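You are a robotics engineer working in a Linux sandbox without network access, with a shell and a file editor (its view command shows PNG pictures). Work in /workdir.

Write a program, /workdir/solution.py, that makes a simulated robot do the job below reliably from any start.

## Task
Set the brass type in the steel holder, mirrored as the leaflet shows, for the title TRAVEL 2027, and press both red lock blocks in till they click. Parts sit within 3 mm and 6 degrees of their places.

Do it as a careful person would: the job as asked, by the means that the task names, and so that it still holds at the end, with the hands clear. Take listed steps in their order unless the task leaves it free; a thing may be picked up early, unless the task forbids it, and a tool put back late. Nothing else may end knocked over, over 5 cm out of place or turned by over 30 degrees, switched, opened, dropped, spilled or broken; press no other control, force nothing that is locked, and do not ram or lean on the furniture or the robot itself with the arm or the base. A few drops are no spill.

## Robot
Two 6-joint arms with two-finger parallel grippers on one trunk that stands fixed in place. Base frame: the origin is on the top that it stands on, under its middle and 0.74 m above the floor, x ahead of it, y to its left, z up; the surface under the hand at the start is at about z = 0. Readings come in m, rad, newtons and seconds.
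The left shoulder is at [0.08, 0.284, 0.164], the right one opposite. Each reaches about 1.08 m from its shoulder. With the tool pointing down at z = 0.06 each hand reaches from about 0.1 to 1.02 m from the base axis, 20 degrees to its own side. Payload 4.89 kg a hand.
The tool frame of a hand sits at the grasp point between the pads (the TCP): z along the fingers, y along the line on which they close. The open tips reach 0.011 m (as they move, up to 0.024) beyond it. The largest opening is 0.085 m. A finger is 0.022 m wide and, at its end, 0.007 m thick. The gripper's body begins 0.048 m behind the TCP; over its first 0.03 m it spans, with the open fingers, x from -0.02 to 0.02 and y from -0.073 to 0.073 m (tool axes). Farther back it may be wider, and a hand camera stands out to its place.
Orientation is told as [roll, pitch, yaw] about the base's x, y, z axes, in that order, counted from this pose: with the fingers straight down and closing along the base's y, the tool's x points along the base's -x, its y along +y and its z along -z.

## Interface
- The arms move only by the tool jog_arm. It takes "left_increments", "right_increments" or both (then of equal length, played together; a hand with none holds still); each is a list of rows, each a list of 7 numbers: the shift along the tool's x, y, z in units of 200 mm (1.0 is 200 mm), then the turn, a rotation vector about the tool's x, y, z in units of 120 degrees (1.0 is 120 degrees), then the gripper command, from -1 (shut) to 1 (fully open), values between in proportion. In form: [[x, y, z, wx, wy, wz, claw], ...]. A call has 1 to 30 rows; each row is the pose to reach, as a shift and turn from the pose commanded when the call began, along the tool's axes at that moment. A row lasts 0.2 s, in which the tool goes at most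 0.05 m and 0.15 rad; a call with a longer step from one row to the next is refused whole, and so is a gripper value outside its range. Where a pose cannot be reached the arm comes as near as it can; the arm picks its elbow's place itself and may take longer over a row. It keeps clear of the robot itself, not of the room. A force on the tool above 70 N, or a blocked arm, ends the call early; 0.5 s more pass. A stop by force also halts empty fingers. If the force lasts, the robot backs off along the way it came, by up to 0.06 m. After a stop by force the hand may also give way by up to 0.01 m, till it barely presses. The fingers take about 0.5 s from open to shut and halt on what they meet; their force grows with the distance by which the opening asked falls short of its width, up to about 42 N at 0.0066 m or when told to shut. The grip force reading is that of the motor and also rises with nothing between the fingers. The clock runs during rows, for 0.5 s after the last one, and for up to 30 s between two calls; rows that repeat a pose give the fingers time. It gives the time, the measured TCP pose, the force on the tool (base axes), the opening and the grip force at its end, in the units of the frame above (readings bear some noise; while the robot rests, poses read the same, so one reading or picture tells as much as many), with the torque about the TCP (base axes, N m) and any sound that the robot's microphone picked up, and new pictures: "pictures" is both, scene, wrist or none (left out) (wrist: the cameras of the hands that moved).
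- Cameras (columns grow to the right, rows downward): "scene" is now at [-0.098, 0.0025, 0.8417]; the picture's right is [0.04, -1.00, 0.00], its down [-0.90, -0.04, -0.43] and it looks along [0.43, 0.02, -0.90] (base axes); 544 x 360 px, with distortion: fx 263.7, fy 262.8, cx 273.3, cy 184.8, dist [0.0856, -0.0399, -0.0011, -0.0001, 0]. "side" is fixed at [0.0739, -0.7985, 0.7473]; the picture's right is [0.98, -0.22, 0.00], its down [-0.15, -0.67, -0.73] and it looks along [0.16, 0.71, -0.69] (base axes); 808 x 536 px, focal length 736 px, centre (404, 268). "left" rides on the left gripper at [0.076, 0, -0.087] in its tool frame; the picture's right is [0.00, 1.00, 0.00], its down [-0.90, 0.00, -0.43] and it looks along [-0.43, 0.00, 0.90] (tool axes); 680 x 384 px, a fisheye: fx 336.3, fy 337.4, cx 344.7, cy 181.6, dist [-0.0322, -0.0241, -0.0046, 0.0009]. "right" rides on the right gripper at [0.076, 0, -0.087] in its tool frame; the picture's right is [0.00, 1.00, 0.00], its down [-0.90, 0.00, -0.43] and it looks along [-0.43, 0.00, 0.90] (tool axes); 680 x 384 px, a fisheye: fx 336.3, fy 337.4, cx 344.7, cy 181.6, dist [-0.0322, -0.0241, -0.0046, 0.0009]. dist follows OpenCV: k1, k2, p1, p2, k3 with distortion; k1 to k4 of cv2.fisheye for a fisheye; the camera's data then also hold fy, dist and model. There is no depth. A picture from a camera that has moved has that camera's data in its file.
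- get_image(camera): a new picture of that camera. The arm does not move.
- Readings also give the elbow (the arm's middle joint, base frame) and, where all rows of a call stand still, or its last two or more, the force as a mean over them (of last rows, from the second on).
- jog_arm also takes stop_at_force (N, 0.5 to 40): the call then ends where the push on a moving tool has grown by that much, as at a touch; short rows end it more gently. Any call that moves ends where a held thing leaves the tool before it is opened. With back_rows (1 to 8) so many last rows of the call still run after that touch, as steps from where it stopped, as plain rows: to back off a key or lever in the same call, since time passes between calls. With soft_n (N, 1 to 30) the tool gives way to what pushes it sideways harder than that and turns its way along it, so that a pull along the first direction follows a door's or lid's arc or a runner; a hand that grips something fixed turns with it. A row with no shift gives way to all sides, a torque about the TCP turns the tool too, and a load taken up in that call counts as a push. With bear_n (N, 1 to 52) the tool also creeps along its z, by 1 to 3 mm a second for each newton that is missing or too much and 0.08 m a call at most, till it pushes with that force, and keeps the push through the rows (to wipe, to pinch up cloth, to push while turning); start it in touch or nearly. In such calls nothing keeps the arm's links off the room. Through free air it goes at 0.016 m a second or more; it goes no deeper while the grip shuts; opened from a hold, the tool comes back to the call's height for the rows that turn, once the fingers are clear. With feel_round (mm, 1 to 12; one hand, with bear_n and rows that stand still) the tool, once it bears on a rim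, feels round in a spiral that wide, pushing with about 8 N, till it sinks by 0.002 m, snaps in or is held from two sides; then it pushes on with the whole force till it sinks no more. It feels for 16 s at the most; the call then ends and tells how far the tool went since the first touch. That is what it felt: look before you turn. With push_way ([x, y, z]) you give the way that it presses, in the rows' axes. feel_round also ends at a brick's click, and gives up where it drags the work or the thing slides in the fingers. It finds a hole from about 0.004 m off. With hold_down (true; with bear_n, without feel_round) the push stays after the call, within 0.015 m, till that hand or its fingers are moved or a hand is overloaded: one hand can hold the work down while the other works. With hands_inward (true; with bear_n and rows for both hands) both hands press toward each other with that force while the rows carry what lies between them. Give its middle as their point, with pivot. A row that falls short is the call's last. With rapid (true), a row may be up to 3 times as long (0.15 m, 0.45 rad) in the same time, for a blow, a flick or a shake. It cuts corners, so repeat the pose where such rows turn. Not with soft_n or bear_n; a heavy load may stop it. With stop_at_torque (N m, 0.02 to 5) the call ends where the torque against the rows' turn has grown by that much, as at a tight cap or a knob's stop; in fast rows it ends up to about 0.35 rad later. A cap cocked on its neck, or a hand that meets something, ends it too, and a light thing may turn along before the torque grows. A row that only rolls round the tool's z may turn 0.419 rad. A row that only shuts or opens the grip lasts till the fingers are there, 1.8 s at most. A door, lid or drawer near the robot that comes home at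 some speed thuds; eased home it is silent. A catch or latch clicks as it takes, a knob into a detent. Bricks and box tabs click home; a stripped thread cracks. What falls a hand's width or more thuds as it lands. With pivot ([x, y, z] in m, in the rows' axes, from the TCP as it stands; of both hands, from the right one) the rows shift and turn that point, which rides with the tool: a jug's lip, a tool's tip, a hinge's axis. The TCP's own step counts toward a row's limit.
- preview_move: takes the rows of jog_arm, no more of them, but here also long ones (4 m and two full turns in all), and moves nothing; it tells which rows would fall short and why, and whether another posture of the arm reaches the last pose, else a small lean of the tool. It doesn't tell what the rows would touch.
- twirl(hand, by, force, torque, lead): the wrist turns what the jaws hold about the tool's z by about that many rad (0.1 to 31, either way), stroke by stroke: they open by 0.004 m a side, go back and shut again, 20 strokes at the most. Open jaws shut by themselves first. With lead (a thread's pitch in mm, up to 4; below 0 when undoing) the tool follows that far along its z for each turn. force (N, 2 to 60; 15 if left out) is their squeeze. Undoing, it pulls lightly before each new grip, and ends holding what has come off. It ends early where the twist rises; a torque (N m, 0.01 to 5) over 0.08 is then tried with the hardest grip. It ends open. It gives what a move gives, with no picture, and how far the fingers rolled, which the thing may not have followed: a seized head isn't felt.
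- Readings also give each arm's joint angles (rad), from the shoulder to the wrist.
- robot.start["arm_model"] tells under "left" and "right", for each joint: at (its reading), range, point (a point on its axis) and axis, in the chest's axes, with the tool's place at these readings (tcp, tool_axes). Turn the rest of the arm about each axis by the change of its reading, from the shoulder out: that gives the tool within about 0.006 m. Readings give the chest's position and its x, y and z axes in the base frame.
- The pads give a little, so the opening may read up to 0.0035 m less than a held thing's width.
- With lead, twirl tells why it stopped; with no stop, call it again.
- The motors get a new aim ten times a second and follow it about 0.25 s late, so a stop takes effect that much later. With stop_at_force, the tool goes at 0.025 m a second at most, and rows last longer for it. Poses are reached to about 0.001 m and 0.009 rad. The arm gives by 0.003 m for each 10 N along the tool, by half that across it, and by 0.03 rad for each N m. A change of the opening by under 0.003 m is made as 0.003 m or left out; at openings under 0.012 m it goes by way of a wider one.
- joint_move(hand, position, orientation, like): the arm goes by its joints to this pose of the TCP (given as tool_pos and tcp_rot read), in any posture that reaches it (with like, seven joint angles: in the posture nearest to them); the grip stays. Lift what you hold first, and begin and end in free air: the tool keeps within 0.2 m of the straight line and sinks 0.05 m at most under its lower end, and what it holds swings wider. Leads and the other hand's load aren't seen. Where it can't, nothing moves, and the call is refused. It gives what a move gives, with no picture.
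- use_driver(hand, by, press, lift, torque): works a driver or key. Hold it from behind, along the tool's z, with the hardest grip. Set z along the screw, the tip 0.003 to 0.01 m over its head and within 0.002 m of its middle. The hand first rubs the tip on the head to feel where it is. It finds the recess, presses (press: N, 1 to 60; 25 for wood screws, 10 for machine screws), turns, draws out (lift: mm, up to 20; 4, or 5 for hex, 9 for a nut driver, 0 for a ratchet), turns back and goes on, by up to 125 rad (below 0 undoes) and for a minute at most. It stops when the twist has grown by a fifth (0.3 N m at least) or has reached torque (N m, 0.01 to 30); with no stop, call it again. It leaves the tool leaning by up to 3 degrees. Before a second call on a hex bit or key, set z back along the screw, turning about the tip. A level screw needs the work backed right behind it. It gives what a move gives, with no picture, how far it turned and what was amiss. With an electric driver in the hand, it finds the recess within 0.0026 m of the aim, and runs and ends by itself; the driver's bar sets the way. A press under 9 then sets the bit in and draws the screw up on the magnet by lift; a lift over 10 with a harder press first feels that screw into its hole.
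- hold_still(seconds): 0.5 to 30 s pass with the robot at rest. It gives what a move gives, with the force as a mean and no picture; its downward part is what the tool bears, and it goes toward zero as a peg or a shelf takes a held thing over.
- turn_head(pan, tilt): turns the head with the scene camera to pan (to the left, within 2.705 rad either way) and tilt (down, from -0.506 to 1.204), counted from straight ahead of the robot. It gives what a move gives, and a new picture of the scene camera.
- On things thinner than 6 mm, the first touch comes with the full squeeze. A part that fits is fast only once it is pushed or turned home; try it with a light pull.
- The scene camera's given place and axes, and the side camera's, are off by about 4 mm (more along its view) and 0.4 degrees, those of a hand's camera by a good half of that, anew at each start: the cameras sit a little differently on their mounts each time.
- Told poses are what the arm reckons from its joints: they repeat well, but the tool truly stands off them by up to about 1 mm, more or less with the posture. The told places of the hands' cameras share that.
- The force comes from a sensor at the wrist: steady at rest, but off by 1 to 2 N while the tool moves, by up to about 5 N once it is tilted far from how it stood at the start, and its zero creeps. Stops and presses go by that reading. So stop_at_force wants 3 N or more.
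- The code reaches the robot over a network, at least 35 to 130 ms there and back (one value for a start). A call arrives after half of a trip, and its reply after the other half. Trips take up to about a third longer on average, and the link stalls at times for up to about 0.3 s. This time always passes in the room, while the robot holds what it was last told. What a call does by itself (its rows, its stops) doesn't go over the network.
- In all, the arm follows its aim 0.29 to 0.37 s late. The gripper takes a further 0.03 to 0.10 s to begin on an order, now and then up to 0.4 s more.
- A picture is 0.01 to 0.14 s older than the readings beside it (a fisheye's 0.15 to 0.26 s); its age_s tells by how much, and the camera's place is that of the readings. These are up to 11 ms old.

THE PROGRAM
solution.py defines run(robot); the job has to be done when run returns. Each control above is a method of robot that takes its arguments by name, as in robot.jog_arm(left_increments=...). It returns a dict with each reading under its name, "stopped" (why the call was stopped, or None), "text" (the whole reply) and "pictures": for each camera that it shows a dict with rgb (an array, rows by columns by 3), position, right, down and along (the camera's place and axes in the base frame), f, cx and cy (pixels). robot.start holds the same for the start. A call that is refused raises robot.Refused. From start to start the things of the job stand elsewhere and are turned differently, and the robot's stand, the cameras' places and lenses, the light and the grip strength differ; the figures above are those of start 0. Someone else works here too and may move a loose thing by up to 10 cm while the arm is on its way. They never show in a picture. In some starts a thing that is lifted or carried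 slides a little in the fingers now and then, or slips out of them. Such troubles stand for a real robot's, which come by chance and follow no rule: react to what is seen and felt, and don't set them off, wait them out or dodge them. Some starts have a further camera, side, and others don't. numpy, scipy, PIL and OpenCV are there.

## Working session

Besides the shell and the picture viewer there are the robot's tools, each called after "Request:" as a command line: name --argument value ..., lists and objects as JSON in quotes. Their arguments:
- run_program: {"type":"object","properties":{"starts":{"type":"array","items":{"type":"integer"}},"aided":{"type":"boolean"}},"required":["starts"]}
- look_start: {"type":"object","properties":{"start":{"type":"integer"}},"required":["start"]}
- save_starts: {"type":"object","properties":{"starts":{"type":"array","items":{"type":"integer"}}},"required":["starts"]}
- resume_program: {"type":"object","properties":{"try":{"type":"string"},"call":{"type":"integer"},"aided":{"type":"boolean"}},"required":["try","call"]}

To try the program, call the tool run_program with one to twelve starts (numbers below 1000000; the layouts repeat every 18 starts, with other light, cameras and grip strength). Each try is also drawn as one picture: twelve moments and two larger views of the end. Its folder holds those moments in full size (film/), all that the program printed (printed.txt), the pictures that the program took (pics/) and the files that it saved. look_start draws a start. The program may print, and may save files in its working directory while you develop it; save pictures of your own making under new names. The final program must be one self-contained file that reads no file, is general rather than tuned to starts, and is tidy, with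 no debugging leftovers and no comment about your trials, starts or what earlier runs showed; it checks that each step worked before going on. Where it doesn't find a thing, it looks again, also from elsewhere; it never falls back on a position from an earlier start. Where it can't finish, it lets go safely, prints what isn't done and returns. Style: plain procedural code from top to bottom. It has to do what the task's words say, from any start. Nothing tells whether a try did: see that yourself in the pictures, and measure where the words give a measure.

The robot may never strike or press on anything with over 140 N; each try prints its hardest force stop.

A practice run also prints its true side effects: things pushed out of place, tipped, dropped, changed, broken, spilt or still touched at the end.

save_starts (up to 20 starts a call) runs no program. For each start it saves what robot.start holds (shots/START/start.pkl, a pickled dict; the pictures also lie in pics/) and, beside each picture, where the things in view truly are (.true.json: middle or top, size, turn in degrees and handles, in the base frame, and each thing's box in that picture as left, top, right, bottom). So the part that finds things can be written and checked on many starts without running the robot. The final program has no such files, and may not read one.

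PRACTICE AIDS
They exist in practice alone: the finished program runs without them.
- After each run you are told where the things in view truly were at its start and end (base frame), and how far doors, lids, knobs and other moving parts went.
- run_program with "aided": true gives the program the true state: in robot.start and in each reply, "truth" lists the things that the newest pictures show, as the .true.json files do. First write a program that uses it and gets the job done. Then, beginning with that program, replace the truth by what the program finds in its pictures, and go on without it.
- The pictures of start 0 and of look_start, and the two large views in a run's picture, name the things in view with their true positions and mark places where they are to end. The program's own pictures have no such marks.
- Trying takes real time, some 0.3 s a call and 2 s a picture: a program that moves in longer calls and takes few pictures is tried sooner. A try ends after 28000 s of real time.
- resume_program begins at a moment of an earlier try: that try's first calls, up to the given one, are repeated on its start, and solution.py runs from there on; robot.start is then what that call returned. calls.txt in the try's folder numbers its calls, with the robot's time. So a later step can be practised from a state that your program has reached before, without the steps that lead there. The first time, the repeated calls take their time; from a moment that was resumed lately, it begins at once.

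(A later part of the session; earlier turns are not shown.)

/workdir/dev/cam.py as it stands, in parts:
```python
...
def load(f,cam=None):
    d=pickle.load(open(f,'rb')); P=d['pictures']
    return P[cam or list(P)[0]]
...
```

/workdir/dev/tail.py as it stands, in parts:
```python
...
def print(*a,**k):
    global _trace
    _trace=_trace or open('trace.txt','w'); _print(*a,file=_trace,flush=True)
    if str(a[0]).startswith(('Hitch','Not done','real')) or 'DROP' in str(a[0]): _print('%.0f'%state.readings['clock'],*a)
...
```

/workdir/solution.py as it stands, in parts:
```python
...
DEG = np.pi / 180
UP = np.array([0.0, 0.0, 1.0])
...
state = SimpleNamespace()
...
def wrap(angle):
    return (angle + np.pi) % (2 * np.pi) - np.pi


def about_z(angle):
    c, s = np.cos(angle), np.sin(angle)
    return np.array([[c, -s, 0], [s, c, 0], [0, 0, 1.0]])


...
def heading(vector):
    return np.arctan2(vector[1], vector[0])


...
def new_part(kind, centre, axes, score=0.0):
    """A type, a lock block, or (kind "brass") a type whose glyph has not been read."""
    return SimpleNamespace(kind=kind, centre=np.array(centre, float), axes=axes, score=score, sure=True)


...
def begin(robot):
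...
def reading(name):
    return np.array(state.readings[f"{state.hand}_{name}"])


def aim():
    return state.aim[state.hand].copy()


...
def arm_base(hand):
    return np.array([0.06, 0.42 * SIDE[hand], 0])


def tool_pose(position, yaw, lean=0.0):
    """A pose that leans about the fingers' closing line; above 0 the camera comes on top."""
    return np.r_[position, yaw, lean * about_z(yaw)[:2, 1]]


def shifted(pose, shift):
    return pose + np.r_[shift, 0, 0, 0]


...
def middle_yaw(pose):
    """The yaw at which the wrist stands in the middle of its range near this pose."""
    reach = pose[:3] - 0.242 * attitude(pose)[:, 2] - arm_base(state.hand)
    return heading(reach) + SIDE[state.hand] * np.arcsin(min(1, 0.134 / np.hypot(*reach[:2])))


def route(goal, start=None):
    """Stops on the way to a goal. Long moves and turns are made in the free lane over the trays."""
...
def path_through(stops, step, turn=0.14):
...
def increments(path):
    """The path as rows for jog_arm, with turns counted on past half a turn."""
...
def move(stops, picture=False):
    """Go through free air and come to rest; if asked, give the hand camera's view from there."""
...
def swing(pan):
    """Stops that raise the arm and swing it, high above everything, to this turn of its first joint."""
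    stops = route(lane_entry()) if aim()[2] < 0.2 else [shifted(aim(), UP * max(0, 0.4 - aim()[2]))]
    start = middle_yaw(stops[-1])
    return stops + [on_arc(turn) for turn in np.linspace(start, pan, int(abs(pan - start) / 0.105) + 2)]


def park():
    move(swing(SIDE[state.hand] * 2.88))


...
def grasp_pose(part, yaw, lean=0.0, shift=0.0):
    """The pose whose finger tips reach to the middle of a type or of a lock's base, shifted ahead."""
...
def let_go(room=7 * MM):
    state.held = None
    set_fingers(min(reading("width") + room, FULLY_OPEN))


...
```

```bash
cd /workdir && awk '{print}' runs/015_start9/calls.txt | grep -n "" | sed -n '205,225p' | cut -c1-200; ls runs/015_start9 | head -20; python3 - <<'E'
import pickle,numpy as np
d=pickle.load(open('/workdir/shots/0/start.pkl','rb')) if __import__('os').path.exists('/workdir/shots/0/start.pkl') else pickle.load(open('/workdir/dev/shots/0/start.pkl','rb'))
print(d['arm_model']['left'])
E
```

```text
205:205 412.1 s preview_move
206:206 416.1 s jog_arm
207:207 417.4 s jog_arm
208:208 419.5 s jog_arm
209:209 420.6 s jog_arm
210:210 421.4 s jog_arm
211:211 422.3 s jog_arm
212:212 423.2 s jog_arm
213:213 424.0 s jog_arm
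214:214 424.9 s jog_arm
215:215 425.8 s jog_arm
216:216 426.6 s jog_arm
217:217 427.5 s jog_arm
218:218 428.4 s jog_arm
219:219 429.2 s jog_arm
220:220 430.1 s jog_arm
221:221 430.9 s jog_arm
222:222 431.8 s jog_arm
223:223 432.7 s jog_arm
224:224 433.6 s jog_arm
225:225 434.4 s jog_arm
calls.txt
film
film.png
jogs.pkl
pics
printed.txt
solution.py
trace.txt
views.pkl
{'at': [-0.14853, 0.22061, 0.0, 1.40778, 1.62839, 1.57027, -0.14853], 'range': [[-2.96706, 2.96706], [-1.65806, 1.95477], [0.0, 0.0], [0.03491, 2.86234], [-1.15192, 4.76475], [-2.96706, 2.96706], [-3.05433, 3.05433]], 'point': [[0.06, 0.42, 0.0], [0.0804, 0.2835, 0.0], [0.0804, 0.2835, 0.0], [0.153, 0.4268, 0.4147], [0.54, 0.4848, 0.3922], [0.5588, 0.3592, 0.3922], [0.6577, 0.3739, 0.2922]], 'axis': [[0.0, 0.0, -1.0], [-0.148, 0.989, 0.0], [0.0, 0.0, 0.0], [-0.148, 0.989, 0.0], [0.148, -0.989, 0.0], [0.989, 0.148, 0.0001], [-0.0002, 0.0005, 1.0]], 'slides': [False, False, False, False, False, False, False], 'tcp': [0.6578, 0.3739, 0.1502], 'tool_axes': [[-1.0, -0.0001, -0.0002], [-0.0001, 1.0, -0.0005], [0.0002, -0.0005, -1.0]]}
```

View /workdir/runs/015_start9/film.png

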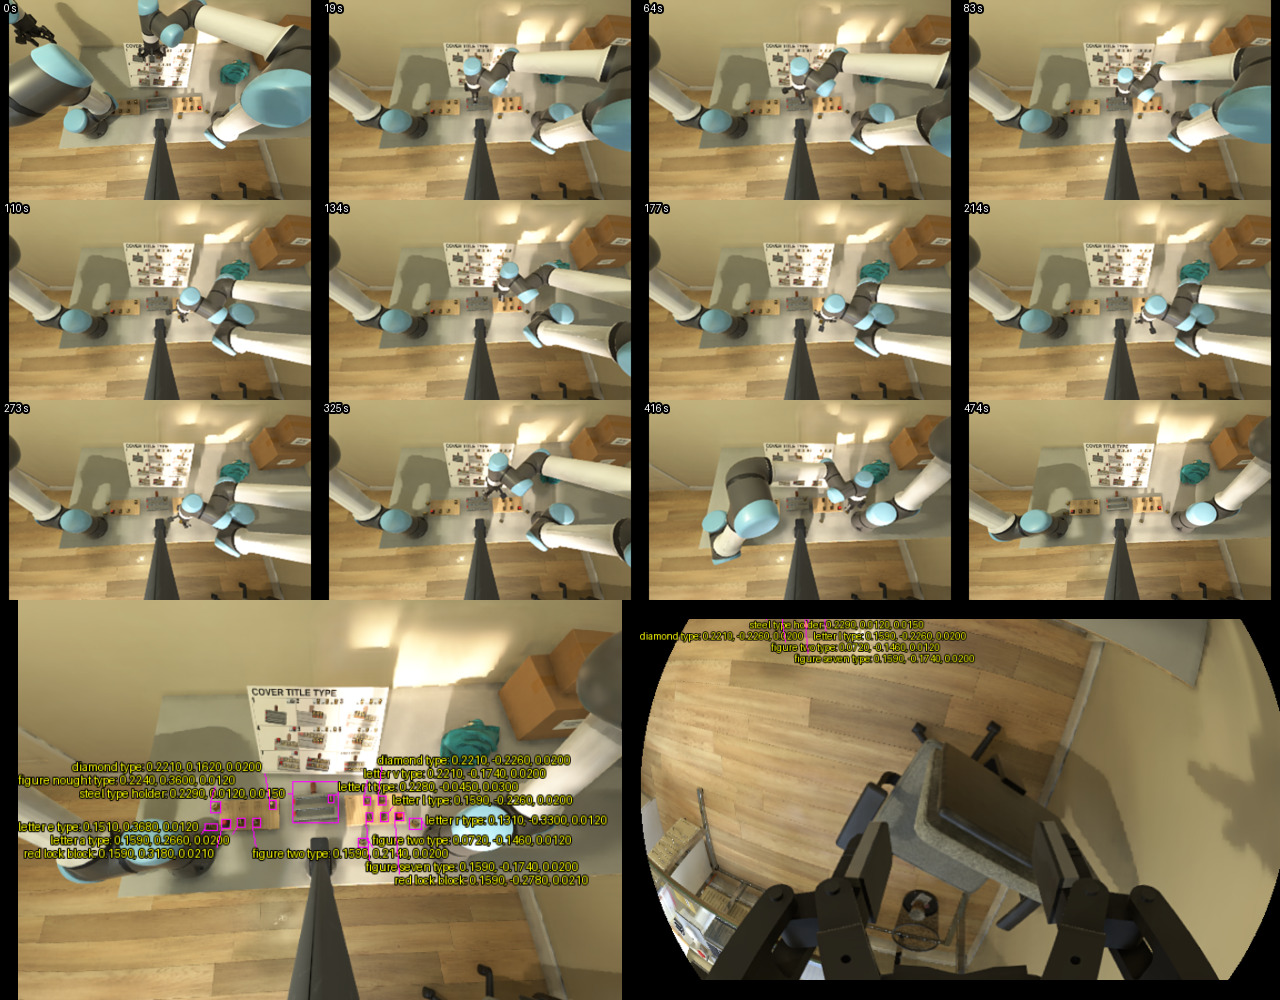

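```bash
cd /workdir && cat > dev/x1.py <<'E'

def run(robot):
    begin(robot); state.hand='left'; state.opening['left']=0
    np.set_printoptions(suppress=True,precision=4)
    print(aim(), reading('joint angles'), state.readings['right_joint angles'])
    def pv(path,tag):
        print(tag,'->',robot.preview_move(**increments(path))['text'][:500])
    for dz in (0.02,0.06):
        pv([shifted(aim(),UP*dz)],f'up {dz}')
    pv([shifted(aim(),UP*z) for z in np.arange(.01,.08,.01)],'steps shut')
    state.opening['left']=0.032
    pv([shifted(aim(),UP*z) for z in np.arange(.01,.08,.01)],'steps open')
    state.opening['left']=0
    pv([shifted(aim(),[z*.5,z*.5,z]) for z in np.arange(.01,.08,.01)],'slant shut')
    r=robot.jog_arm(**increments([shifted(aim(),UP*.03),shifted(aim(),UP*.06)])); print(r['text'][:900])
E
cat src/[a-z]_*.py dev/x1.py > solution.py
```

```text
(no output)
```

Request:
resume_program --try "015_start9" --call 209

```text
start 9: the program ran to its end; ended at 422 s after 6 calls; force stops 0; side effects: sort r is still touched; picture: runs/016_start9/film.png
truly, at the start (base frame, m): steel type holder middle [0.229, 0.012, 0.015], turned -88.0 degrees; letter t type middle [0.221, 0.214, 0.02], turned -90.0 degrees; letter r type middle [0.13, -0.33, 0.012], turned -49.0 degrees; letter a type middle [0.159, 0.266, 0.02], turned -90.0 degrees; letter v type middle [0.221, -0.174, 0.02], turned -90.0 degrees; letter e type middle [0.151, 0.368, 0.012], turned -6.0 degrees; letter l type middle [0.159, -0.226, 0.02], turned -90.0 degrees; diamond type middle [0.221, -0.226, 0.02], turned -90.0 degrees; figure two type middle [0.159, 0.214, 0.02], turned -90.0 degrees; figure nought type middle [0.224, 0.36, 0.012], turned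 49.0 degrees; figure two type middle [0.1, -0.138, 0.009], turned 2.0 degrees; figure seven type middle [0.159, -0.174, 0.02], turned -90.0 degrees; diamond type middle [0.221, 0.162, 0.02], turned -90.0 degrees; red lock block middle [0.159, 0.318, 0.021], turned -90.0 degrees; red lock block middle [0.159, -0.278, 0.021], turned -90.0 degrees; type leaflet middle [0.438, -0.011, 0.133], turned -93.0 degrees
truly, at the end (base frame, m): steel type holder middle [0.229, 0.012, 0.015], turned -88.0 degrees; letter t type middle [0.228, -0.045, 0.03], turned -88.0 degrees; letter r type middle [0.131, -0.33, 0.022], turned -49.0 degrees; letter a type middle [0.159, 0.266, 0.02], turned -90.0 degrees; letter v type middle [0.221, -0.174, 0.02], turned -90.0 degrees; letter e type middle [0.151, 0.368, 0.012], turned -6.0 degrees; letter l type middle [0.159, -0.226, 0.02], turned -90.0 degrees; diamond type middle [0.221, -0.226, 0.02], turned -90.0 degrees; figure two type middle [0.159, 0.214, 0.02], turned -90.0 degrees; figure nought type middle [0.224, 0.36, 0.012], turned 49.0 degrees; figure two type middle [0.072, -0.146, 0.012], turned -25.0 degrees; figure seven type middle [0.159, -0.174, 0.02], turned -90.0 degrees; diamond type middle [0.221, 0.162, 0.02], turned -90.0 degrees; red lock block middle [0.159, 0.318, 0.021], turned -90.0 degrees; red lock block middle [0.159, -0.278, 0.021], turned -90.0 degrees; right type case middle [0.19, -0.2, 0.006], turned -90.0 degrees
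[ 0.1339 -0.3268  0.0371 -2.4161 -0.1453  0.1505] [ 1.23   0.726  0.     1.433  2.244  1.381 -1.178] [-2.88, -0.251, 0.0, 1.386, 1.136, 1.574, 0.002]
up 0.02 -> left hand would fall short: row 1 (row 1: the arm would meet the robot's body; short by 0.01 m and 0.0 rad; no clear posture reaches the last pose from here)
up 0.06 -> left hand would fall short: row 1 (row 1: the arm would meet the robot's body; short by 0.05 m and 0.0 rad; no clear posture reaches the last pose from here; it does with the tool turned by [-0.192, -0.175, 0.052] rad about the base axes)
steps shut -> left hand would fall short: row 2, 3, 4, 5, 6, 7, 8 (row 2: the arm would meet the robot's body; short by 0.01 m and 0.0 rad; another posture of the arm reaches the last pose)
steps open -> left hand would fall short: row 2, 3, 4, 5, 6, 7, 8 (row 2: the arm would meet the robot's body; short by 0.01 m and 0.0 rad; another posture of the arm reaches the last pose)
slant shut -> every row is in reach
clock: 421.7
left_tool_pos: [0.1338, -0.3268, 0.047]
left_tcp_rot: [0.009, -0.208, -2.417]
left_wrist_force: [-0.6, -0.5, -0.7]
left_wrist_torque: [0.07, -0.1, 0.01]
left_width: 0.0181
left_grip_force: 39.9
left_joint angles: [1.23, 0.712, 0.0, 1.426, 2.224, 1.382, -1.178]
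left_elbow: [0.1461, 0.156, 0.486]
left hand out of reach, approached as far as the arm can: row 1 (row 1: the arm would meet the robot's body; short by 0.02 m and 0.0 rad)
right_tool_pos: [-0.2439, -0.6389, 0.4992]
right_tcp_rot: [-0.005, 0.0, -2.883]
right_wrist_force: [0.0, 0.3, 0.7]
right_wrist_torque: [-0.03, -0.01, 0.0]
right_width: 0.0603
right_grip_force: 0.0
right_joint angles: [-2.88, -0.251, 0.0, 1.386, 1.136, 1.574, 0.002]
right_elbow: [0.1641, -0.4, 0.576]
left joints allow a turn about the tool's z of: [0.0, -0.175]
chest position: [-0.0001, 0.0001, 0.1639]
chest axes: [[1.0, 0.0, 0.0], [0.0, 1.0, 0.0], [
```

```bash
cd /workdir && cat > dev/x1.py <<'E'

def run(robot):
    begin(robot); state.hand='left'; let_go(); 
    move([shifted(aim(),[.03,.03,.06])]); move(route(tool_pose([.22,-.2,.12],-1.5)))
    state.opening['left']=0.035
    reasons={}
    def code(p,d,lean):
        yaw=d if lean>=0 else d+np.pi
        part=new_part('T',[*p,.0115],about_z(yaw)); g=grasp_pose(part,yaw,lean); g[3]=middle_yaw(g)+wrap(g[3]-middle_yaw(g))
        lane=tool_pose([.22,-.22,.12],np.clip(g[3],middle_yaw(aim())-2.9,middle_yaw(aim())+2.9))
        st=shifted(g,[.04,.04,.06])
        path=path_through([lane,st,shifted(g,UP*.04),g],.15,.45)
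        t=robot.preview_move(**increments(path))['text']
        if 'every row' in t: return '#'
        r=t.split('(row')[1].split(':')[1].split(';')[0].strip()
        return reasons.setdefault(r,'abcdefghij'[len(reasons)])
    for p in [(0.159,-0.38),(0.148,-0.365),(0.169,-0.426),(0.13,-0.33),(0.121,-0.292)]:
        print(p,'dirs -75..135 step 15')
        for lean in (-36,-24,-12,0,12,24,36,48,60):
            print('%4d'%lean,''.join(code(p,d*DEG,lean*DEG) for d in range(-75,136,15)))
    print(reasons)
E
cat src/[a-z]_*.py dev/x1.py > solution.py
```

```text
(no output)
```

Request:
resume_program --try "015_start9" --call 209

```text
start 9: the program ran to its end; ended at 465 s after 678 calls; force stops 0; side effects: none; picture: runs/017_start9/film.png
truly, at the start (base frame, m): steel type holder middle [0.229, 0.012, 0.015], turned -88.0 degrees; letter t type middle [0.221, 0.214, 0.02], turned -90.0 degrees; letter r type middle [0.13, -0.33, 0.012], turned -49.0 degrees; letter a type middle [0.159, 0.266, 0.02], turned -90.0 degrees; letter v type middle [0.221, -0.174, 0.02], turned -90.0 degrees; letter e type middle [0.151, 0.368, 0.012], turned -6.0 degrees; letter l type middle [0.159, -0.226, 0.02], turned -90.0 degrees; diamond type middle [0.221, -0.226, 0.02], turned -90.0 degrees; figure two type middle [0.159, 0.214, 0.02], turned -90.0 degrees; figure nought type middle [0.224, 0.36, 0.012], turned 49.0 degrees; figure two type middle [0.1, -0.138, 0.009], turned 2.0 degrees; figure seven type middle [0.159, -0.174, 0.02], turned -90.0 degrees; diamond type middle [0.221, 0.162, 0.02], turned -90.0 degrees; red lock block middle [0.159, 0.318, 0.021], turned -90.0 degrees; red lock block middle [0.159, -0.278, 0.021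], turned -90.0 degrees; type leaflet middle [0.438, -0.011, 0.133], turned -93.0 degrees
truly, at the end (base frame, m): steel type holder middle [0.229, 0.012, 0.015], turned -88.0 degrees; letter t type middle [0.228, -0.045, 0.03], turned -88.0 degrees; letter r type middle [0.131, -0.33, 0.012], turned -48.0 degrees; letter a type middle [0.159, 0.266, 0.02], turned -90.0 degrees; letter v type middle [0.221, -0.174, 0.02], turned -90.0 degrees; letter e type middle [0.151, 0.368, 0.012], turned -6.0 degrees; letter l type middle [0.159, -0.226, 0.02], turned -90.0 degrees; diamond type middle [0.221, -0.226, 0.02], turned -90.0 degrees; figure two type middle [0.159, 0.214, 0.02], turned -90.0 degrees; figure nought type middle [0.224, 0.36, 0.012], turned 49.0 degrees; figure two type middle [0.072, -0.146, 0.012], turned -25.0 degrees; figure seven type middle [0.159, -0.174, 0.02], turned -90.0 degrees; diamond type middle [0.221, 0.162, 0.02], turned -90.0 degrees; red lock block middle [0.159, 0.318, 0.021], turned -90.0 degrees; red lock block middle [0.159, -0.278, 0.021], turned -90.0 degrees; right type case middle [0.19, -0.2, 0.006], turned -90.0 degrees
(0.159, -0.38) dirs -75..135 step 15
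 -36 abbbaa##aaaaacc
 -24 aacaaa##aaaaccc
 -12 cccacccccaacccc
   0 ccccccccccccccc
  12 ccccccccccccccc
  24 accaccccccaadcc
  36 abbbaa##aaaadcc
  48 eebeaa##aaaadac
  60 abbbb####aaadaa
(0.148, -0.365) dirs -75..135 step 15
 -36 aebaaaaaaaaaaac
 -24 cccaaaaaaaaaaac
 -12 ccccacccaaaaacc
   0 cccccccccccaccc
  12 ccccaccccccadcc
  24 cccaacccacaadac
  36 aebaaaaaaaaadac
  48 aebbaa#aaaaadaa
  60 abbbb##aaaaadaa
(0.169, -0.426) dirs -75..135 step 15
 -36 abbbbaaaaaaaccc
 -24 aebbaaaaaaacccc
 -12 ccaacccccaacccc
   0 ccccccccccccccc
  12 ccacccccccacccc
  24 aebbccccccacccc
  36 abbbbaaaaaaaccc
  48 abbbbaaaaaaadcc
  60 ebebbbaaaaaadcc
(0.13, -0.33) dirs -75..135 step 15
 -36 accaaaaa##aaaaa
 -24 dccaaaaa#aaaaaa
 -12 dcccaaaaaaaaaac
   0 accccaccccccdcc
  12 ccccaaccccccdac
  24 cccaaaaacaaadaa
  36 accaaaaa##aadaa
  48 aeeaaaaa##aadaa
  60 abbbaaa####adaa
(0.121, -0.292) dirs -75..135 step 15
 -36 dcca###########
 -24 dccaa##########
 -12 dccaaa#########
   0 ##aacaacccccd#a
  12 #ccaaa##ccccd##
  24 cccaa#######d##
  36 acca########d##
  48 aaaa########daa
  60 abba########daa
{"the arm would meet the robot's body": 'a', 'joint 3 at its end (1 is at the shoulder)': 'b', 'the arm would meet the other arm': 'c', 'joint 6 at its end (1 is at the shoulder)': 'd', 'the arm is stretched': 'e'}
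```

```bash
cd /workdir && cat > dev/x1.py <<'E'

def run(robot):
    begin(robot); state.hand='left'; park(); state.hand='right'; 
    move(swing(0.3)); print(aim(),reading('joint angles'))
    state.opening['right']=0.035
    reasons={}
    def code(p,d,lean):
        yaw=d if lean>=0 else d+np.pi
        part=new_part('T',[*p,.0115],about_z(yaw)); g=grasp_pose(part,yaw,lean); g[3]=middle_yaw(g)+wrap(g[3]-middle_yaw(g))
        top=aim(); top[3:]=g[3:]; top[2]=0.35
        out=about_z(heading(g[:3]-arm_base('right')))[:,0]
        st=shifted(g,out*.05+UP*.06)
        path=path_through([top,np.r_[st[:2]+out[:2]*.05,.3,st[3:]],st,shifted(g,UP*.04),g],.15,.45)
        t=robot.preview_move(**increments(path))['text']
        if 'every row' in t: return '#'
        r=t.split('(row')[1].split(':')[1].split(';')[0].strip()
        first=int(t.split('(row')[1].split(':')[0])
        c=reasons.setdefault(r,'abcdefghij'[len(reasons)])
        return c if first>=len(path)-2 else c.upper()
    for p in [(0.159,-0.38),(0.148,-0.365),(0.169,-0.426),(0.13,-0.33),(0.121,-0.292)]:
        print(p,'dirs -75..135 step 15')
        for lean in (-36,-24,24,36,48,60):
            print('%4d'%lean,''.join(code(p,d*DEG,lean*DEG) for d in range(-75,136,15)))
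    print(reasons)
E
cat src/[a-z]_*.py dev/x1.py > solution.py
```

```text
(no output)
```

Request:
run_program --starts '[10]' --aided true

```text
start 10: the program ran to its end; ended at 34 s after 454 calls; force stops 0; side effects: none; picture: runs/018_start10/film.png
truly, at the start (base frame, m): steel type holder middle [0.202, -0.068, 0.015], turned 82.0 degrees; letter t type middle [0.221, 0.114, 0.02], turned -90.0 degrees; letter r type middle [0.169, -0.426, 0.012], turned -64.0 degrees; letter a type middle [0.159, 0.166, 0.02], turned -90.0 degrees; letter v type middle [0.121, -0.292, 0.012], turned 13.0 degrees; letter e type middle [0.221, 0.218, 0.02], turned -90.0 degrees; letter l type middle [0.159, -0.326, 0.02], turned -90.0 degrees; diamond type middle [0.263, -0.305, 0.012], turned 23.0 degrees; figure two type middle [0.221, 0.264, 0.012], turned 2.0 degrees; figure nought type middle [0.221, 0.166, 0.02], turned -90.0 degrees; figure two type middle [0.221, -0.222, 0.02], turned -90.0 degrees; figure seven type middle [0.259, -0.225, 0.012], turned 166.0 degrees; diamond type middle [0.156, 0.268, 0.012], turned -118.0 degrees; red lock block middle [0.159, 0.218, 0.021], turned -90.0 degrees; red lock block middle [0.256, -0.415, 0.013], turned -34.0 degrees; type leaflet middle [0.422, -0.126, 0.133], turned -97.0 degrees
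truly, at the end (base frame, m): steel type holder middle [0.202, -0.068, 0.015], turned 82.0 degrees; letter t type middle [0.221, 0.114, 0.02], turned -90.0 degrees; letter r type middle [0.169, -0.426, 0.012], turned -64.0 degrees; letter a type middle [0.159, 0.166, 0.02], turned -90.0 degrees; letter v type middle [0.121, -0.292, 0.012], turned 13.0 degrees; letter e type middle [0.221, 0.218, 0.02], turned -90.0 degrees; letter l type middle [0.159, -0.326, 0.02], turned -90.0 degrees; diamond type middle [0.263, -0.305, 0.012], turned 23.0 degrees; figure two type middle [0.221, 0.264, 0.012], turned 2.0 degrees; figure nought type middle [0.221, 0.166, 0.02], turned -90.0 degrees; figure two type middle [0.221, -0.222, 0.02], turned -90.0 degrees; figure seven type middle [0.259, -0.225, 0.012], turned 166.0 degrees; diamond type middle [0.156, 0.268, 0.012], turned -118.0 degrees; red lock block middle [0.159, 0.218, 0.021], turned -90.0 degrees; red lock block middle [0.256, -0.415, 0.013], turned -34.0 degrees; type leaflet middle [0.422, -0.126, 0.133], turned -97.0 degrees
[ 0.3545 -0.1886  0.5003  0.3     0.      0.    ] [ 0.3   -0.25   0.     1.382  1.133  1.571  0.   ]
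(0.159, -0.38) dirs -75..135 step 15
 -36 AAAAAAA#bbbbbbb
 -24 AAAAAAAbbbbbbbb
  24 BBbbbbbbbbbbbbb
  36 BBbbbb##bbbbbbb
  48 BBbbbb##bbbbbbb
  60 BBbbb####bbbbbb
(0.148, -0.365) dirs -75..135 step 15
 -36 AAAAAAA#bbbbbbb
 -24 AAAAAAAbbbbbbbb
  24 BBBbbbbbbbbbbbb
  36 BBBbbbb#bbbbbbb
  48 BBBbbb###bbbbbb
  60 BBbbbb###bbbbbb
(0.169, -0.426) dirs -75..135 step 15
 -36 AAAAAAA#bbbbbbB
 -24 AAAAAAAbbbbbbbB
  24 bbbbbbbbbbbbbbA
  36 bbbb####bbbbbbC
  48 bbb#####bbbbbbB
  60 bbb#####bbbbbbB
(0.13, -0.33) dirs -75..135 step 15
 -36 AAAAAAA####bbbb
 -24 AAAAAAAbbbbbbbb
  24 BBBBbbbbbbbbbbb
  36 BBBBbbb####bbbb
  48 BBBBbb#####bbbb
  60 BBBBbb######bbb
(0.121, -0.292) dirs -75..135 step 15
 -36 AAABbAAA######b
 -24 AAABbAAA####bbb
  24 BBBBbbbbb###bbb
  36 BBBBbbb#######b
  48 BBBBbb#########
  60 BBBBbb#######bB
{'joint 6 at its end (1 is at the shoulder)': 'a', "the arm would meet the robot's body": 'b', 'joint 2, 6 at its end (1 is at the shoulder)': 'c'}
```

```bash
cd /workdir && wc -l src/*.py && cat src/a_head.py && cat dev/build.sh && cat dev/tail.py
```

```text
  141 src/a_head.py
  446 src/b_vision.py
  224 src/c_motion.py
  560 src/d_task.py
 1371 total
"""Set TRAVEL 2027 mirrored in the steel holder and press both red lock blocks home."""
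from types import SimpleNamespace

import cv2
import numpy as np
from scipy.cluster.vq import kmeans
from scipy.optimize import minimize
from scipy.spatial.transform import Rotation

MM = 0.001
DEG = np.pi / 180
UP = np.array([0.0, 0.0, 1.0])
SIDE = {"left": 1, "right": -1}

# The rows as the leaflet sets them, each from the plain end of its channel to the red mark.
# The holder's x runs along the channels away from the red marks, its y toward the handle.
ROWS = [(22 * MM, ["T", "R", "A", "V", "E", "L", "lock"]),
        (-22 * MM, ["diamond", "2", "0", "2", "7", "diamond", "lock"])]
RIM_Z, FLOOR_Z, CHANNEL_END = 28 * MM, 18 * MM, 66 * MM
RESTING_HEIGHTS = (0.0, 8 * MM, 12 * MM, FLOOR_Z, RIM_Z)    # table, pocket, tray, channel, rim
LEAFLET_X = 0.3    # the leaflet leans back from about here

# A part's x runs along the row, its y toward the head of the glyph, its z out of the face.
TYPE_SIZE = np.array([18, 25, 23]) * MM
LOCK_SIZE = np.array([22, 25, 26]) * MM
KNOB_WIDTH = 16 * MM

# Outlines of the mirrored glyphs as x, y pairs in tenths of a millimetre; a second list is a hole.
GLYPHS = {
    "T": [[-75, 105, 75, 105, 75, 69, 19, 69, 19, -105, -19, -105, -19, 69, -75, 69]],
    "R": [[72, 105, -20, 105, -40, 98, -57, 84, -68, 57, -67, 22, -55, -3, -35, -20, -75, -105,
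           -36, -105, -1, -26, 37, -26, 37, -105, 72, -105],
          [37, 70, -10, 70, -30, 60, -35, 35, -30, 18, -17, 9, 37, 9]],
    "A": [[-19, 105, 19, 105, 75, -105, 42, -105, 28, -52, -28, -52, -42, -105, -75, -105],
          [0, 64, 22, -18, -22, -18]],
    "V": [[-74, 105, -40, 105, 0, -60, 40, 105, 74, 105, 18, -105, -18, -105]],
    "E": [[-59, 105, 65, 105, 65, -105, -65, -105, -65, -70, 30, -70, 30, -16, -53, -16, -53, 19,
           30, 19, 30, 70, -59, 70]],
    "L": [[28, 105, 65, 105, 65, -105, -65, -105, -65, -68, 28, -68]],
    "2": [[-23, 104, -46, 95, -64, 78, -71, 62, -71, 28, -50, -2, 2, -46, 22, -69, -75, -69,
           -75, -105, 75, -105, 75, -74, 62, -54, 36, -26, -12, 14, -28, 36, -25, 59, -15, 69,
           13, 68, 30, 44, 70, 46, 62, 74, 44, 93, 16, 105]],
    "0": [[0, 105, -38, 96, -59, 75, -71, 43, -75, 0, -71, -43, -59, -75, -38, -96, 0, -105,
           38, -96, 59, -75, 71, -43, 75, 0, 71, 43, 59, 75, 38, 96],
          [0, 72, 20, 63, 29, 38, 29, -38, 20, -63, 0, -72, -20, -63, -29, -38, -29, 38, -20, 63]],
    "7": [[-75, 105, 75, 105, 75, 68, -30, 68, 2, 20, 30, -36, 40, -74, 41, -105, -2, -105,
           -6, -64, -16, -30, -32, 4, -75, 70]],
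    "diamond": [[0, 76, 75, 0, 0, -76, -75, 0]],
}
SAME_BOTH_WAYS = ("0", "diamond", "lock")

# The robot, its last readings and what the program has learnt so far; filled in by begin().
state = SimpleNamespace()


class Hitch(Exception):
    """A step did not go as planned."""


# ---------------------------------------------------------------- geometry

def wrap(angle):
    return (angle + np.pi) % (2 * np.pi) - np.pi


def about_z(angle):
    c, s = np.cos(angle), np.sin(angle)
    return np.array([[c, -s, 0], [s, c, 0], [0, 0, 1.0]])


def about(vector):
    return Rotation.from_rotvec(vector).as_matrix()


def heading(vector):
    return np.arctan2(vector[1], vector[0])


def apart(a, b):
    """Distance of two points seen from above."""
    return np.hypot(a[0] - b[0], a[1] - b[1])


def grid(width, height, step):
    """Points of a level rectangle around the origin, laid out like a picture."""
    x, y = (np.arange(round(s / step)) - (round(s / step) - 1) / 2 for s in (width, height))
    x, y = np.meshgrid(x * step, -y * step)
    return np.stack([x, y, 0 * x], -1)


def settle(residuals, start, steps, rounds=8):
    """Least squares by Gauss-Newton, with difference steps large enough for sampled pictures."""
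    x, steps = np.array(start, float), np.array(steps)
    for _ in range(rounds):
        slopes = np.array([residuals(x + d) - residuals(x - d) for d in np.diag(steps)]).T / 2
        move = np.linalg.lstsq(slopes, -residuals(x), rcond=None)[0]
        x += steps * move / max(1, abs(move).max() / 8)
        if abs(move).max() < 0.05:
            break
    return x


def new_part(kind, centre, axes, score=0.0):
    """A type, a lock block, or (kind "brass") a type whose glyph has not been read."""
    return SimpleNamespace(kind=kind, centre=np.array(centre, float), axes=axes, score=score, sure=True)


def size_of(part):
    return LOCK_SIZE if part.kind == "lock" else TYPE_SIZE


def half_height(part):
    return abs(part.axes[2]) @ size_of(part) / 2


def foot_of(part):
    return part.centre[2] - half_height(part)


def is_upright(part):
    return part.axes[2, 2] > 0.995


def nudged(part, change):
    """The part shifted by change[:3], turned about the vertical by change[3] and tipped by the rest."""
    turn = about_z(change[3]) if len(change) == 4 else about(np.roll(change[3:], -1))
    return new_part(part.kind, part.centre + change[:3], turn @ part.axes, part.score)


def slant(part):
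    """The angle by which the part is tipped off its lowest face."""
    return np.arccos(min(1, abs(part.axes[2]).max()))


def levelled(part):
    """The part tipped back onto its lowest face."""
    top = part.axes[:, abs(part.axes[2]).argmax()]
    tip = np.cross(top * np.sign(top[2]), UP) / np.sinc(slant(part) / np.pi)
    return nudged(part, np.r_[0, 0, 0, 0, tip[:2]])


#!/bin/bash
cd /workdir; cat src/[a-z]_*.py > solution.py
[ -n "$1" ] && cat dev/tail.py >> solution.py
[ "$1" = inject ] && cat dev/inject.py >> solution.py
python3 -c "import solution"; rm -rf __pycache__; wc -l solution.py


# ================= development only =================
import pickle as _pk, time as _tm
_log=[]
_print=print; _trace=None
def print(*a,**k):
    global _trace
    _trace=_trace or open('trace.txt','w'); _print(*a,file=_trace,flush=True)
    if str(a[0]).startswith(('Hitch','Not done','real')) or 'DROP' in str(a[0]): _print('%.0f'%state.readings['clock'],*a)
np.set_printoptions(suppress=True)
def _f(x):
    if isinstance(x,SimpleNamespace):
        if hasattr(x,'axes'): return '%s%s y%.1f up%s s%.2f'%(x.kind,(x.centre*1000).round(1),np.degrees(heading(x.axes[:,0] if abs(x.axes[2,2])>.5 else x.axes[:,2])),x.axes[2].round(1),x.score)+('' if x.sure else '?')
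        if hasattr(x,'share'): return 'H%s %.2f n%d sh%.2f'%((x.holder[:2]*1000).round(1),np.degrees(x.holder[2]),x.count,x.share)
        if hasattr(x,'kind'): return 'slot:'+x.kind
        return 'view'
    if isinstance(x,np.ndarray): return str((x[:3]*1000).round(1))
    if isinstance(x,(list,tuple)): return '['+', '.join(_f(i) for i in x)+']' if x and not hasattr(x[0],'picture') else '%d views'%len(x)
    if isinstance(x,float): return '%.4f'%x
    return str(x)[:80]
def _wrap(name,before=True,after=False):
    fn=globals()[name]
    def w(*a,**k):
        if before: print('%6.1f %s %s(%s)'%(state.readings['clock'],state.hand[0],name,', '.join(_f(x) for x in a)),flush=True)
        r=fn(*a,**k)
        if after: print('%6.1f %s   %s(%s) -> %s'%(state.readings['clock'],state.hand[0],name,'' if before else ', '.join(_f(x) for x in a),_f(r)),flush=True)
        return r
    globals()[name]=w
for n in ['survey','locate_holder','pick','set_down','move_aside','turn_up','insert','change_hands','press_lock']: _wrap(n)
for n in ['refit','touch','examine']: _wrap(n,False,True)
_ts=take_stock
def take_stock(v,m=None):
    old=list(state.loose); _ts(v,m); print('%6.1f   stock %d views'%(state.readings['clock'],len(v)),_f([p for p in state.loose if not any(p is o or np.linalg.norm(p.centre-o.centre)<.003 and p.kind==o.kind for o in old)]),'gone',[o.kind for o in old if not any(overlap(p,o) for p in state.loose)])
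_fh=fit_holder
def fit_holder(v,h,r,*a,**k):
    o=_fh(v,h,r,*a,**k)
    if r[0]!=4: print('         fit_holder',len(v),_f(o),'d',((o.holder-h)*1000).round(1),(state.mount[state.hand]*1000).round(1) if len(v)>1 else '')
    return o
_mv=make_view
def make_view(p,h,o):
    _log.append(dict(pic={**p,'rgb':cv2.imencode('.png',p['rgb'])[1]},hand=h,opening=o,clock=state.readings['clock'],mount=state.mount[h],truth=state.readings.get('truth'),pose=aim(),held=state.held))
    return _mv(p,h,o)
_calls=[]
_jog=jog
def jog(path,**o):
    try: r=_jog(path,**o)
    finally:
        R=state.readings
        _calls.append((R['clock'],state.hand,path[-1],reading('tool_pos'),reading('tcp_rot'),reading('width'),reading('wrist_force'),o,R['stopped'],R['text'][-600:] if R['stopped'] else '',R.get('truth') if 'pictures' in o else None))
        if 'bear_n' in o or 'heard' in R['text'] or (R['stopped'] and 'changed by as much' not in R['stopped']):
            print('%6.1f     jog'%R['clock'],o,(reading('tool_pos')*1000).round(1),'w',reading('width'),str(R['stopped'])[:150],[l for l in R['text'].splitlines() if l.startswith('heard')])
    return r
_run=run
def run(robot):
    t0=_tm.time()
    try: _run(robot)
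    finally:
        print('real',_tm.time()-t0); _pk.dump(_log,open('views.pkl','wb')); _pk.dump(_calls,open('jogs.pkl','wb'))
```

```bash
cd /workdir && cat src/c_motion.py
```

```text
# ---------------------------------------------------------------- moving the working arm
# Only one arm works at a time; the other waits behind the robot. A pose is the TCP's x, y, z,
# the tool's yaw (counted on past a full turn, as the wrist must turn) and its lean as a level
# rotation vector. At yaw 0 the camera is on the side toward -x.

FINGERS_DOWN = np.diag([-1.0, 1.0, -1.0])
CAMERA_IN_TOOL = np.array([75.7, 0, -87]) * MM
FINGER_TIP = 24 * MM
FULLY_OPEN = 85 * MM
LANE_X, CARRY_Z = 0.22, 0.097


def begin(robot):
    vars(state).update(robot=robot, readings=dict(robot.start), hand="left", held=None, sounds=[],
                       aim={}, opening={}, mount={}, holder={}, loose=[], placed=[], clicks=0,
                       surveys=0, surveyed=None, offered=None, spots=list(SET_DOWN_SPOTS), failed_grasps=[])
    for hand in SIDE:
        state.hand = hand
        joints = reading("joint angles")
        state.aim[hand] = measured_pose(SIDE[hand] * (joints[6] - joints[0]))
        state.opening[hand] = FULLY_OPEN
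        state.mount[hand] = np.zeros(6)


def reading(name):
    return np.array(state.readings[f"{state.hand}_{name}"])


def aim():
    return state.aim[state.hand].copy()


def other_hand():
    return "left" if state.hand == "right" else "right"


def arm_base(hand):
    return np.array([0.06, 0.42 * SIDE[hand], 0])


def tool_pose(position, yaw, lean=0.0):
    """A pose that leans about the fingers' closing line; above 0 the camera comes on top."""
    return np.r_[position, yaw, lean * about_z(yaw)[:2, 1]]


def shifted(pose, shift):
    return pose + np.r_[shift, 0, 0, 0]


def attitude(pose):
    return about([pose[4], pose[5], 0]) @ about_z(pose[3]) @ FINGERS_DOWN


def measured_pose(near_yaw=None):
    near_yaw = aim()[3] if near_yaw is None else near_yaw
    turn = Rotation.from_euler("xyz", reading("tcp_rot")).as_matrix()
    lean = np.cross(UP, turn[:, 2])
    lean /= np.sinc(np.arccos(min(turn[2, 2], 1)) / np.pi)
    yaw = near_yaw + wrap(heading((about(-lean) @ turn)[:, 0]) - near_yaw)
    return np.r_[reading("tool_pos"), yaw, lean[:2]]


def middle_yaw(pose):
    """The yaw at which the wrist stands in the middle of its range near this pose."""
    reach = pose[:3] - 0.242 * attitude(pose)[:, 2] - arm_base(state.hand)
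    return heading(reach) + SIDE[state.hand] * np.arcsin(min(1, 0.134 / np.hypot(*reach[:2])))


def route(goal, start=None):
    """Stops on the way to a goal. Long moves and turns are made in the free lane over the trays."""
    start = aim() if start is None else start
    goal = goal.copy()
    goal[3] = middle_yaw(goal) + wrap(goal[3] - middle_yaw(goal))
    if np.linalg.norm(goal[3:] - start[3:]) < 0.3 and apart(start, goal) < 0.1:
        return [goal]
    side, stops = SIDE[state.hand], []
    for end in (start, goal):
        above = np.r_[end[:2], max(end[2], CARRY_Z), end[3:]]
        lane = tool_pose([LANE_X, side * np.clip(side * end[1], -0.27, 0.16), above[2]], 0)
        lane[3] = np.clip(end[3], middle_yaw(lane) - 2.9, middle_yaw(lane) + 2.9)
        stops += [lane, above, goal] if stops else [above, lane]
    return stops


def path_through(stops, step, turn=0.14):
    path = [aim()]
    for stop in stops:
        change = stop - path[-1]
        count = max(np.linalg.norm(change[:3]) / step, np.linalg.norm(change[3:]) / turn)
        path += list(np.linspace(path[-1], stop, int(np.ceil(count - 1e-6)) + 1)[1:])
    return path[1:] or [aim()]


def increments(path):
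    """The path as rows for jog_arm, with turns counted on past half a turn."""
    start, axes = aim(), attitude(aim())
    rows, last = [], np.array([0, 0, 0, 1.0])
    for pose in path:
        quaternion = Rotation.from_matrix(axes.T @ attitude(pose)).as_quat()
        last = quaternion if quaternion @ last >= 0 else -quaternion
        sine = np.linalg.norm(last[:3]) + 1e-12
        turn = last[:3] / sine * 2 * np.arctan2(sine, last[3])
        rows.append(np.r_[(pose - start)[:3] @ axes / 0.2, turn / (120 * DEG),
                          2 * state.opening[state.hand] / FULLY_OPEN - 1].tolist())
    return {state.hand + "_increments": rows}


def can_reach(goal, *further):
    """Whether the arm can take the route to the goal and go on straight through further shifts."""
    stops = route(goal)
    stops += [shifted(stops[-1], shift) for shift in further]
    path = path_through(stops, 0.15, 0.45)[-30:]
    try:
        return "every row is in reach" in state.robot.preview_move(**increments(path))["text"]
    except state.robot.Refused:
        return False


def jog(path, **options):
    """Play up to 20 poses, keep the readings and notice a part that has left the fingers."""
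    start = aim()
    try:
        reply = state.robot.jog_arm(**increments(path), **options)
    except state.robot.Refused as refusal:
        raise Hitch(f"a move was refused ({refusal})")
    state.readings.update(reply)
    state.sounds += [line for line in reply["text"].splitlines() if line.startswith("heard:")]
    state.aim[state.hand] = path[-1]
    if "bear_n" in options:
        state.aim[state.hand] = measured_pose()
    elif reply["stopped"]:
        way = np.concatenate([np.linspace(a, b, 100) for a, b in zip([start] + path, path)])
        joints = reading("joint angles")
        now = measured_pose(SIDE[state.hand] * (joints[6] - joints[0]))
        misses = np.linalg.norm((way - now) * [1, 1, 1, 0.05, 0.05, 0.05], axis=1)
        state.aim[state.hand] = way[misses.argmin()] if misses.min() < 1.5 * MM else now
    if state.held and reading("width") < KNOB_WIDTH - 5 * MM:
        state.held = None
        raise Hitch("a part slipped out of the fingers")
    if reply["stopped"] and not {"stop_at_force", "bear_n"} & set(options):
        raise Hitch(f"the arm was stopped ({reply['stopped']})")


def move(stops, picture=False):
    """Go through free air and come to rest; if asked, give the hand camera's view from there."""
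    goal = stops[-1]
    for way in (stops, [goal]):
        path = path_through(way, 0.04) + [goal] * 2
        while len(path) > 20:
            jog(path[:18])
            path = path[18:]
        jog(path, **({"pictures": "wrist"} if picture else {}))
        state.aim[state.hand] = measured_pose()
        if np.linalg.norm((aim() - goal)[:3]) < 2.5 * MM:
            return hand_view() if picture else None
    raise Hitch("a pose was out of reach")


def hand_view():
    """The newest picture, placed by the tool's pose so that what is seen and reached agree."""
    place = aim()[:3] + attitude(aim()) @ CAMERA_IN_TOOL
    picture = dict(state.readings["pictures"][state.hand], position=place)
    return make_view(picture, state.hand, reading("width"))


def look_from(pose):
    return move(route(pose), picture=True)


def touch(goal, force=4, step=5 * MM):
    """Go straight toward a pose until something is met; give the way that was left."""
    jog(path_through([goal], max(step, np.linalg.norm((goal - aim())[:3]) / 19)), stop_at_force=force)
    return np.linalg.norm((goal - aim())[:3])


def rise_to(z):
    if aim()[2] < z - 2 * MM:
        move([shifted(aim(), UP * (z - aim()[2]))])


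def set_fingers(opening):
    state.opening[state.hand] = opening
    jog([aim()])


def on_arc(pan):
    """The pose high above the table that the arm has when its first joint points this way."""
    return tool_pose(arm_base(state.hand) + about_z(pan) @ [0.35, -SIDE[state.hand] * 0.134, 0.5], pan)


def lane_entry():
    side = SIDE[state.hand]
    return tool_pose([LANE_X, side * 0.08, 0.16], -side * 0.7)


def swing(pan):
    """Stops that raise the arm and swing it, high above everything, to this turn of its first joint."""
    stops = route(lane_entry()) if aim()[2] < 0.2 else [shifted(aim(), UP * max(0, 0.4 - aim()[2]))]
    start = middle_yaw(stops[-1])
    return stops + [on_arc(turn) for turn in np.linspace(start, pan, int(abs(pan - start) / 0.105) + 2)]


def park():
    move(swing(SIDE[state.hand] * 2.88))


def unpark():
    move(swing(lane_entry()[3]) + [lane_entry()])


def change_hands():
    park()
    state.hand = other_hand()
    unpark()


def within_reach(hand, point):
    return 0.25 < apart(point, arm_base(hand)) < 0.91


def needs_other_hand(point):
    return not within_reach(state.hand, point) and within_reach(other_hand(), point)
```

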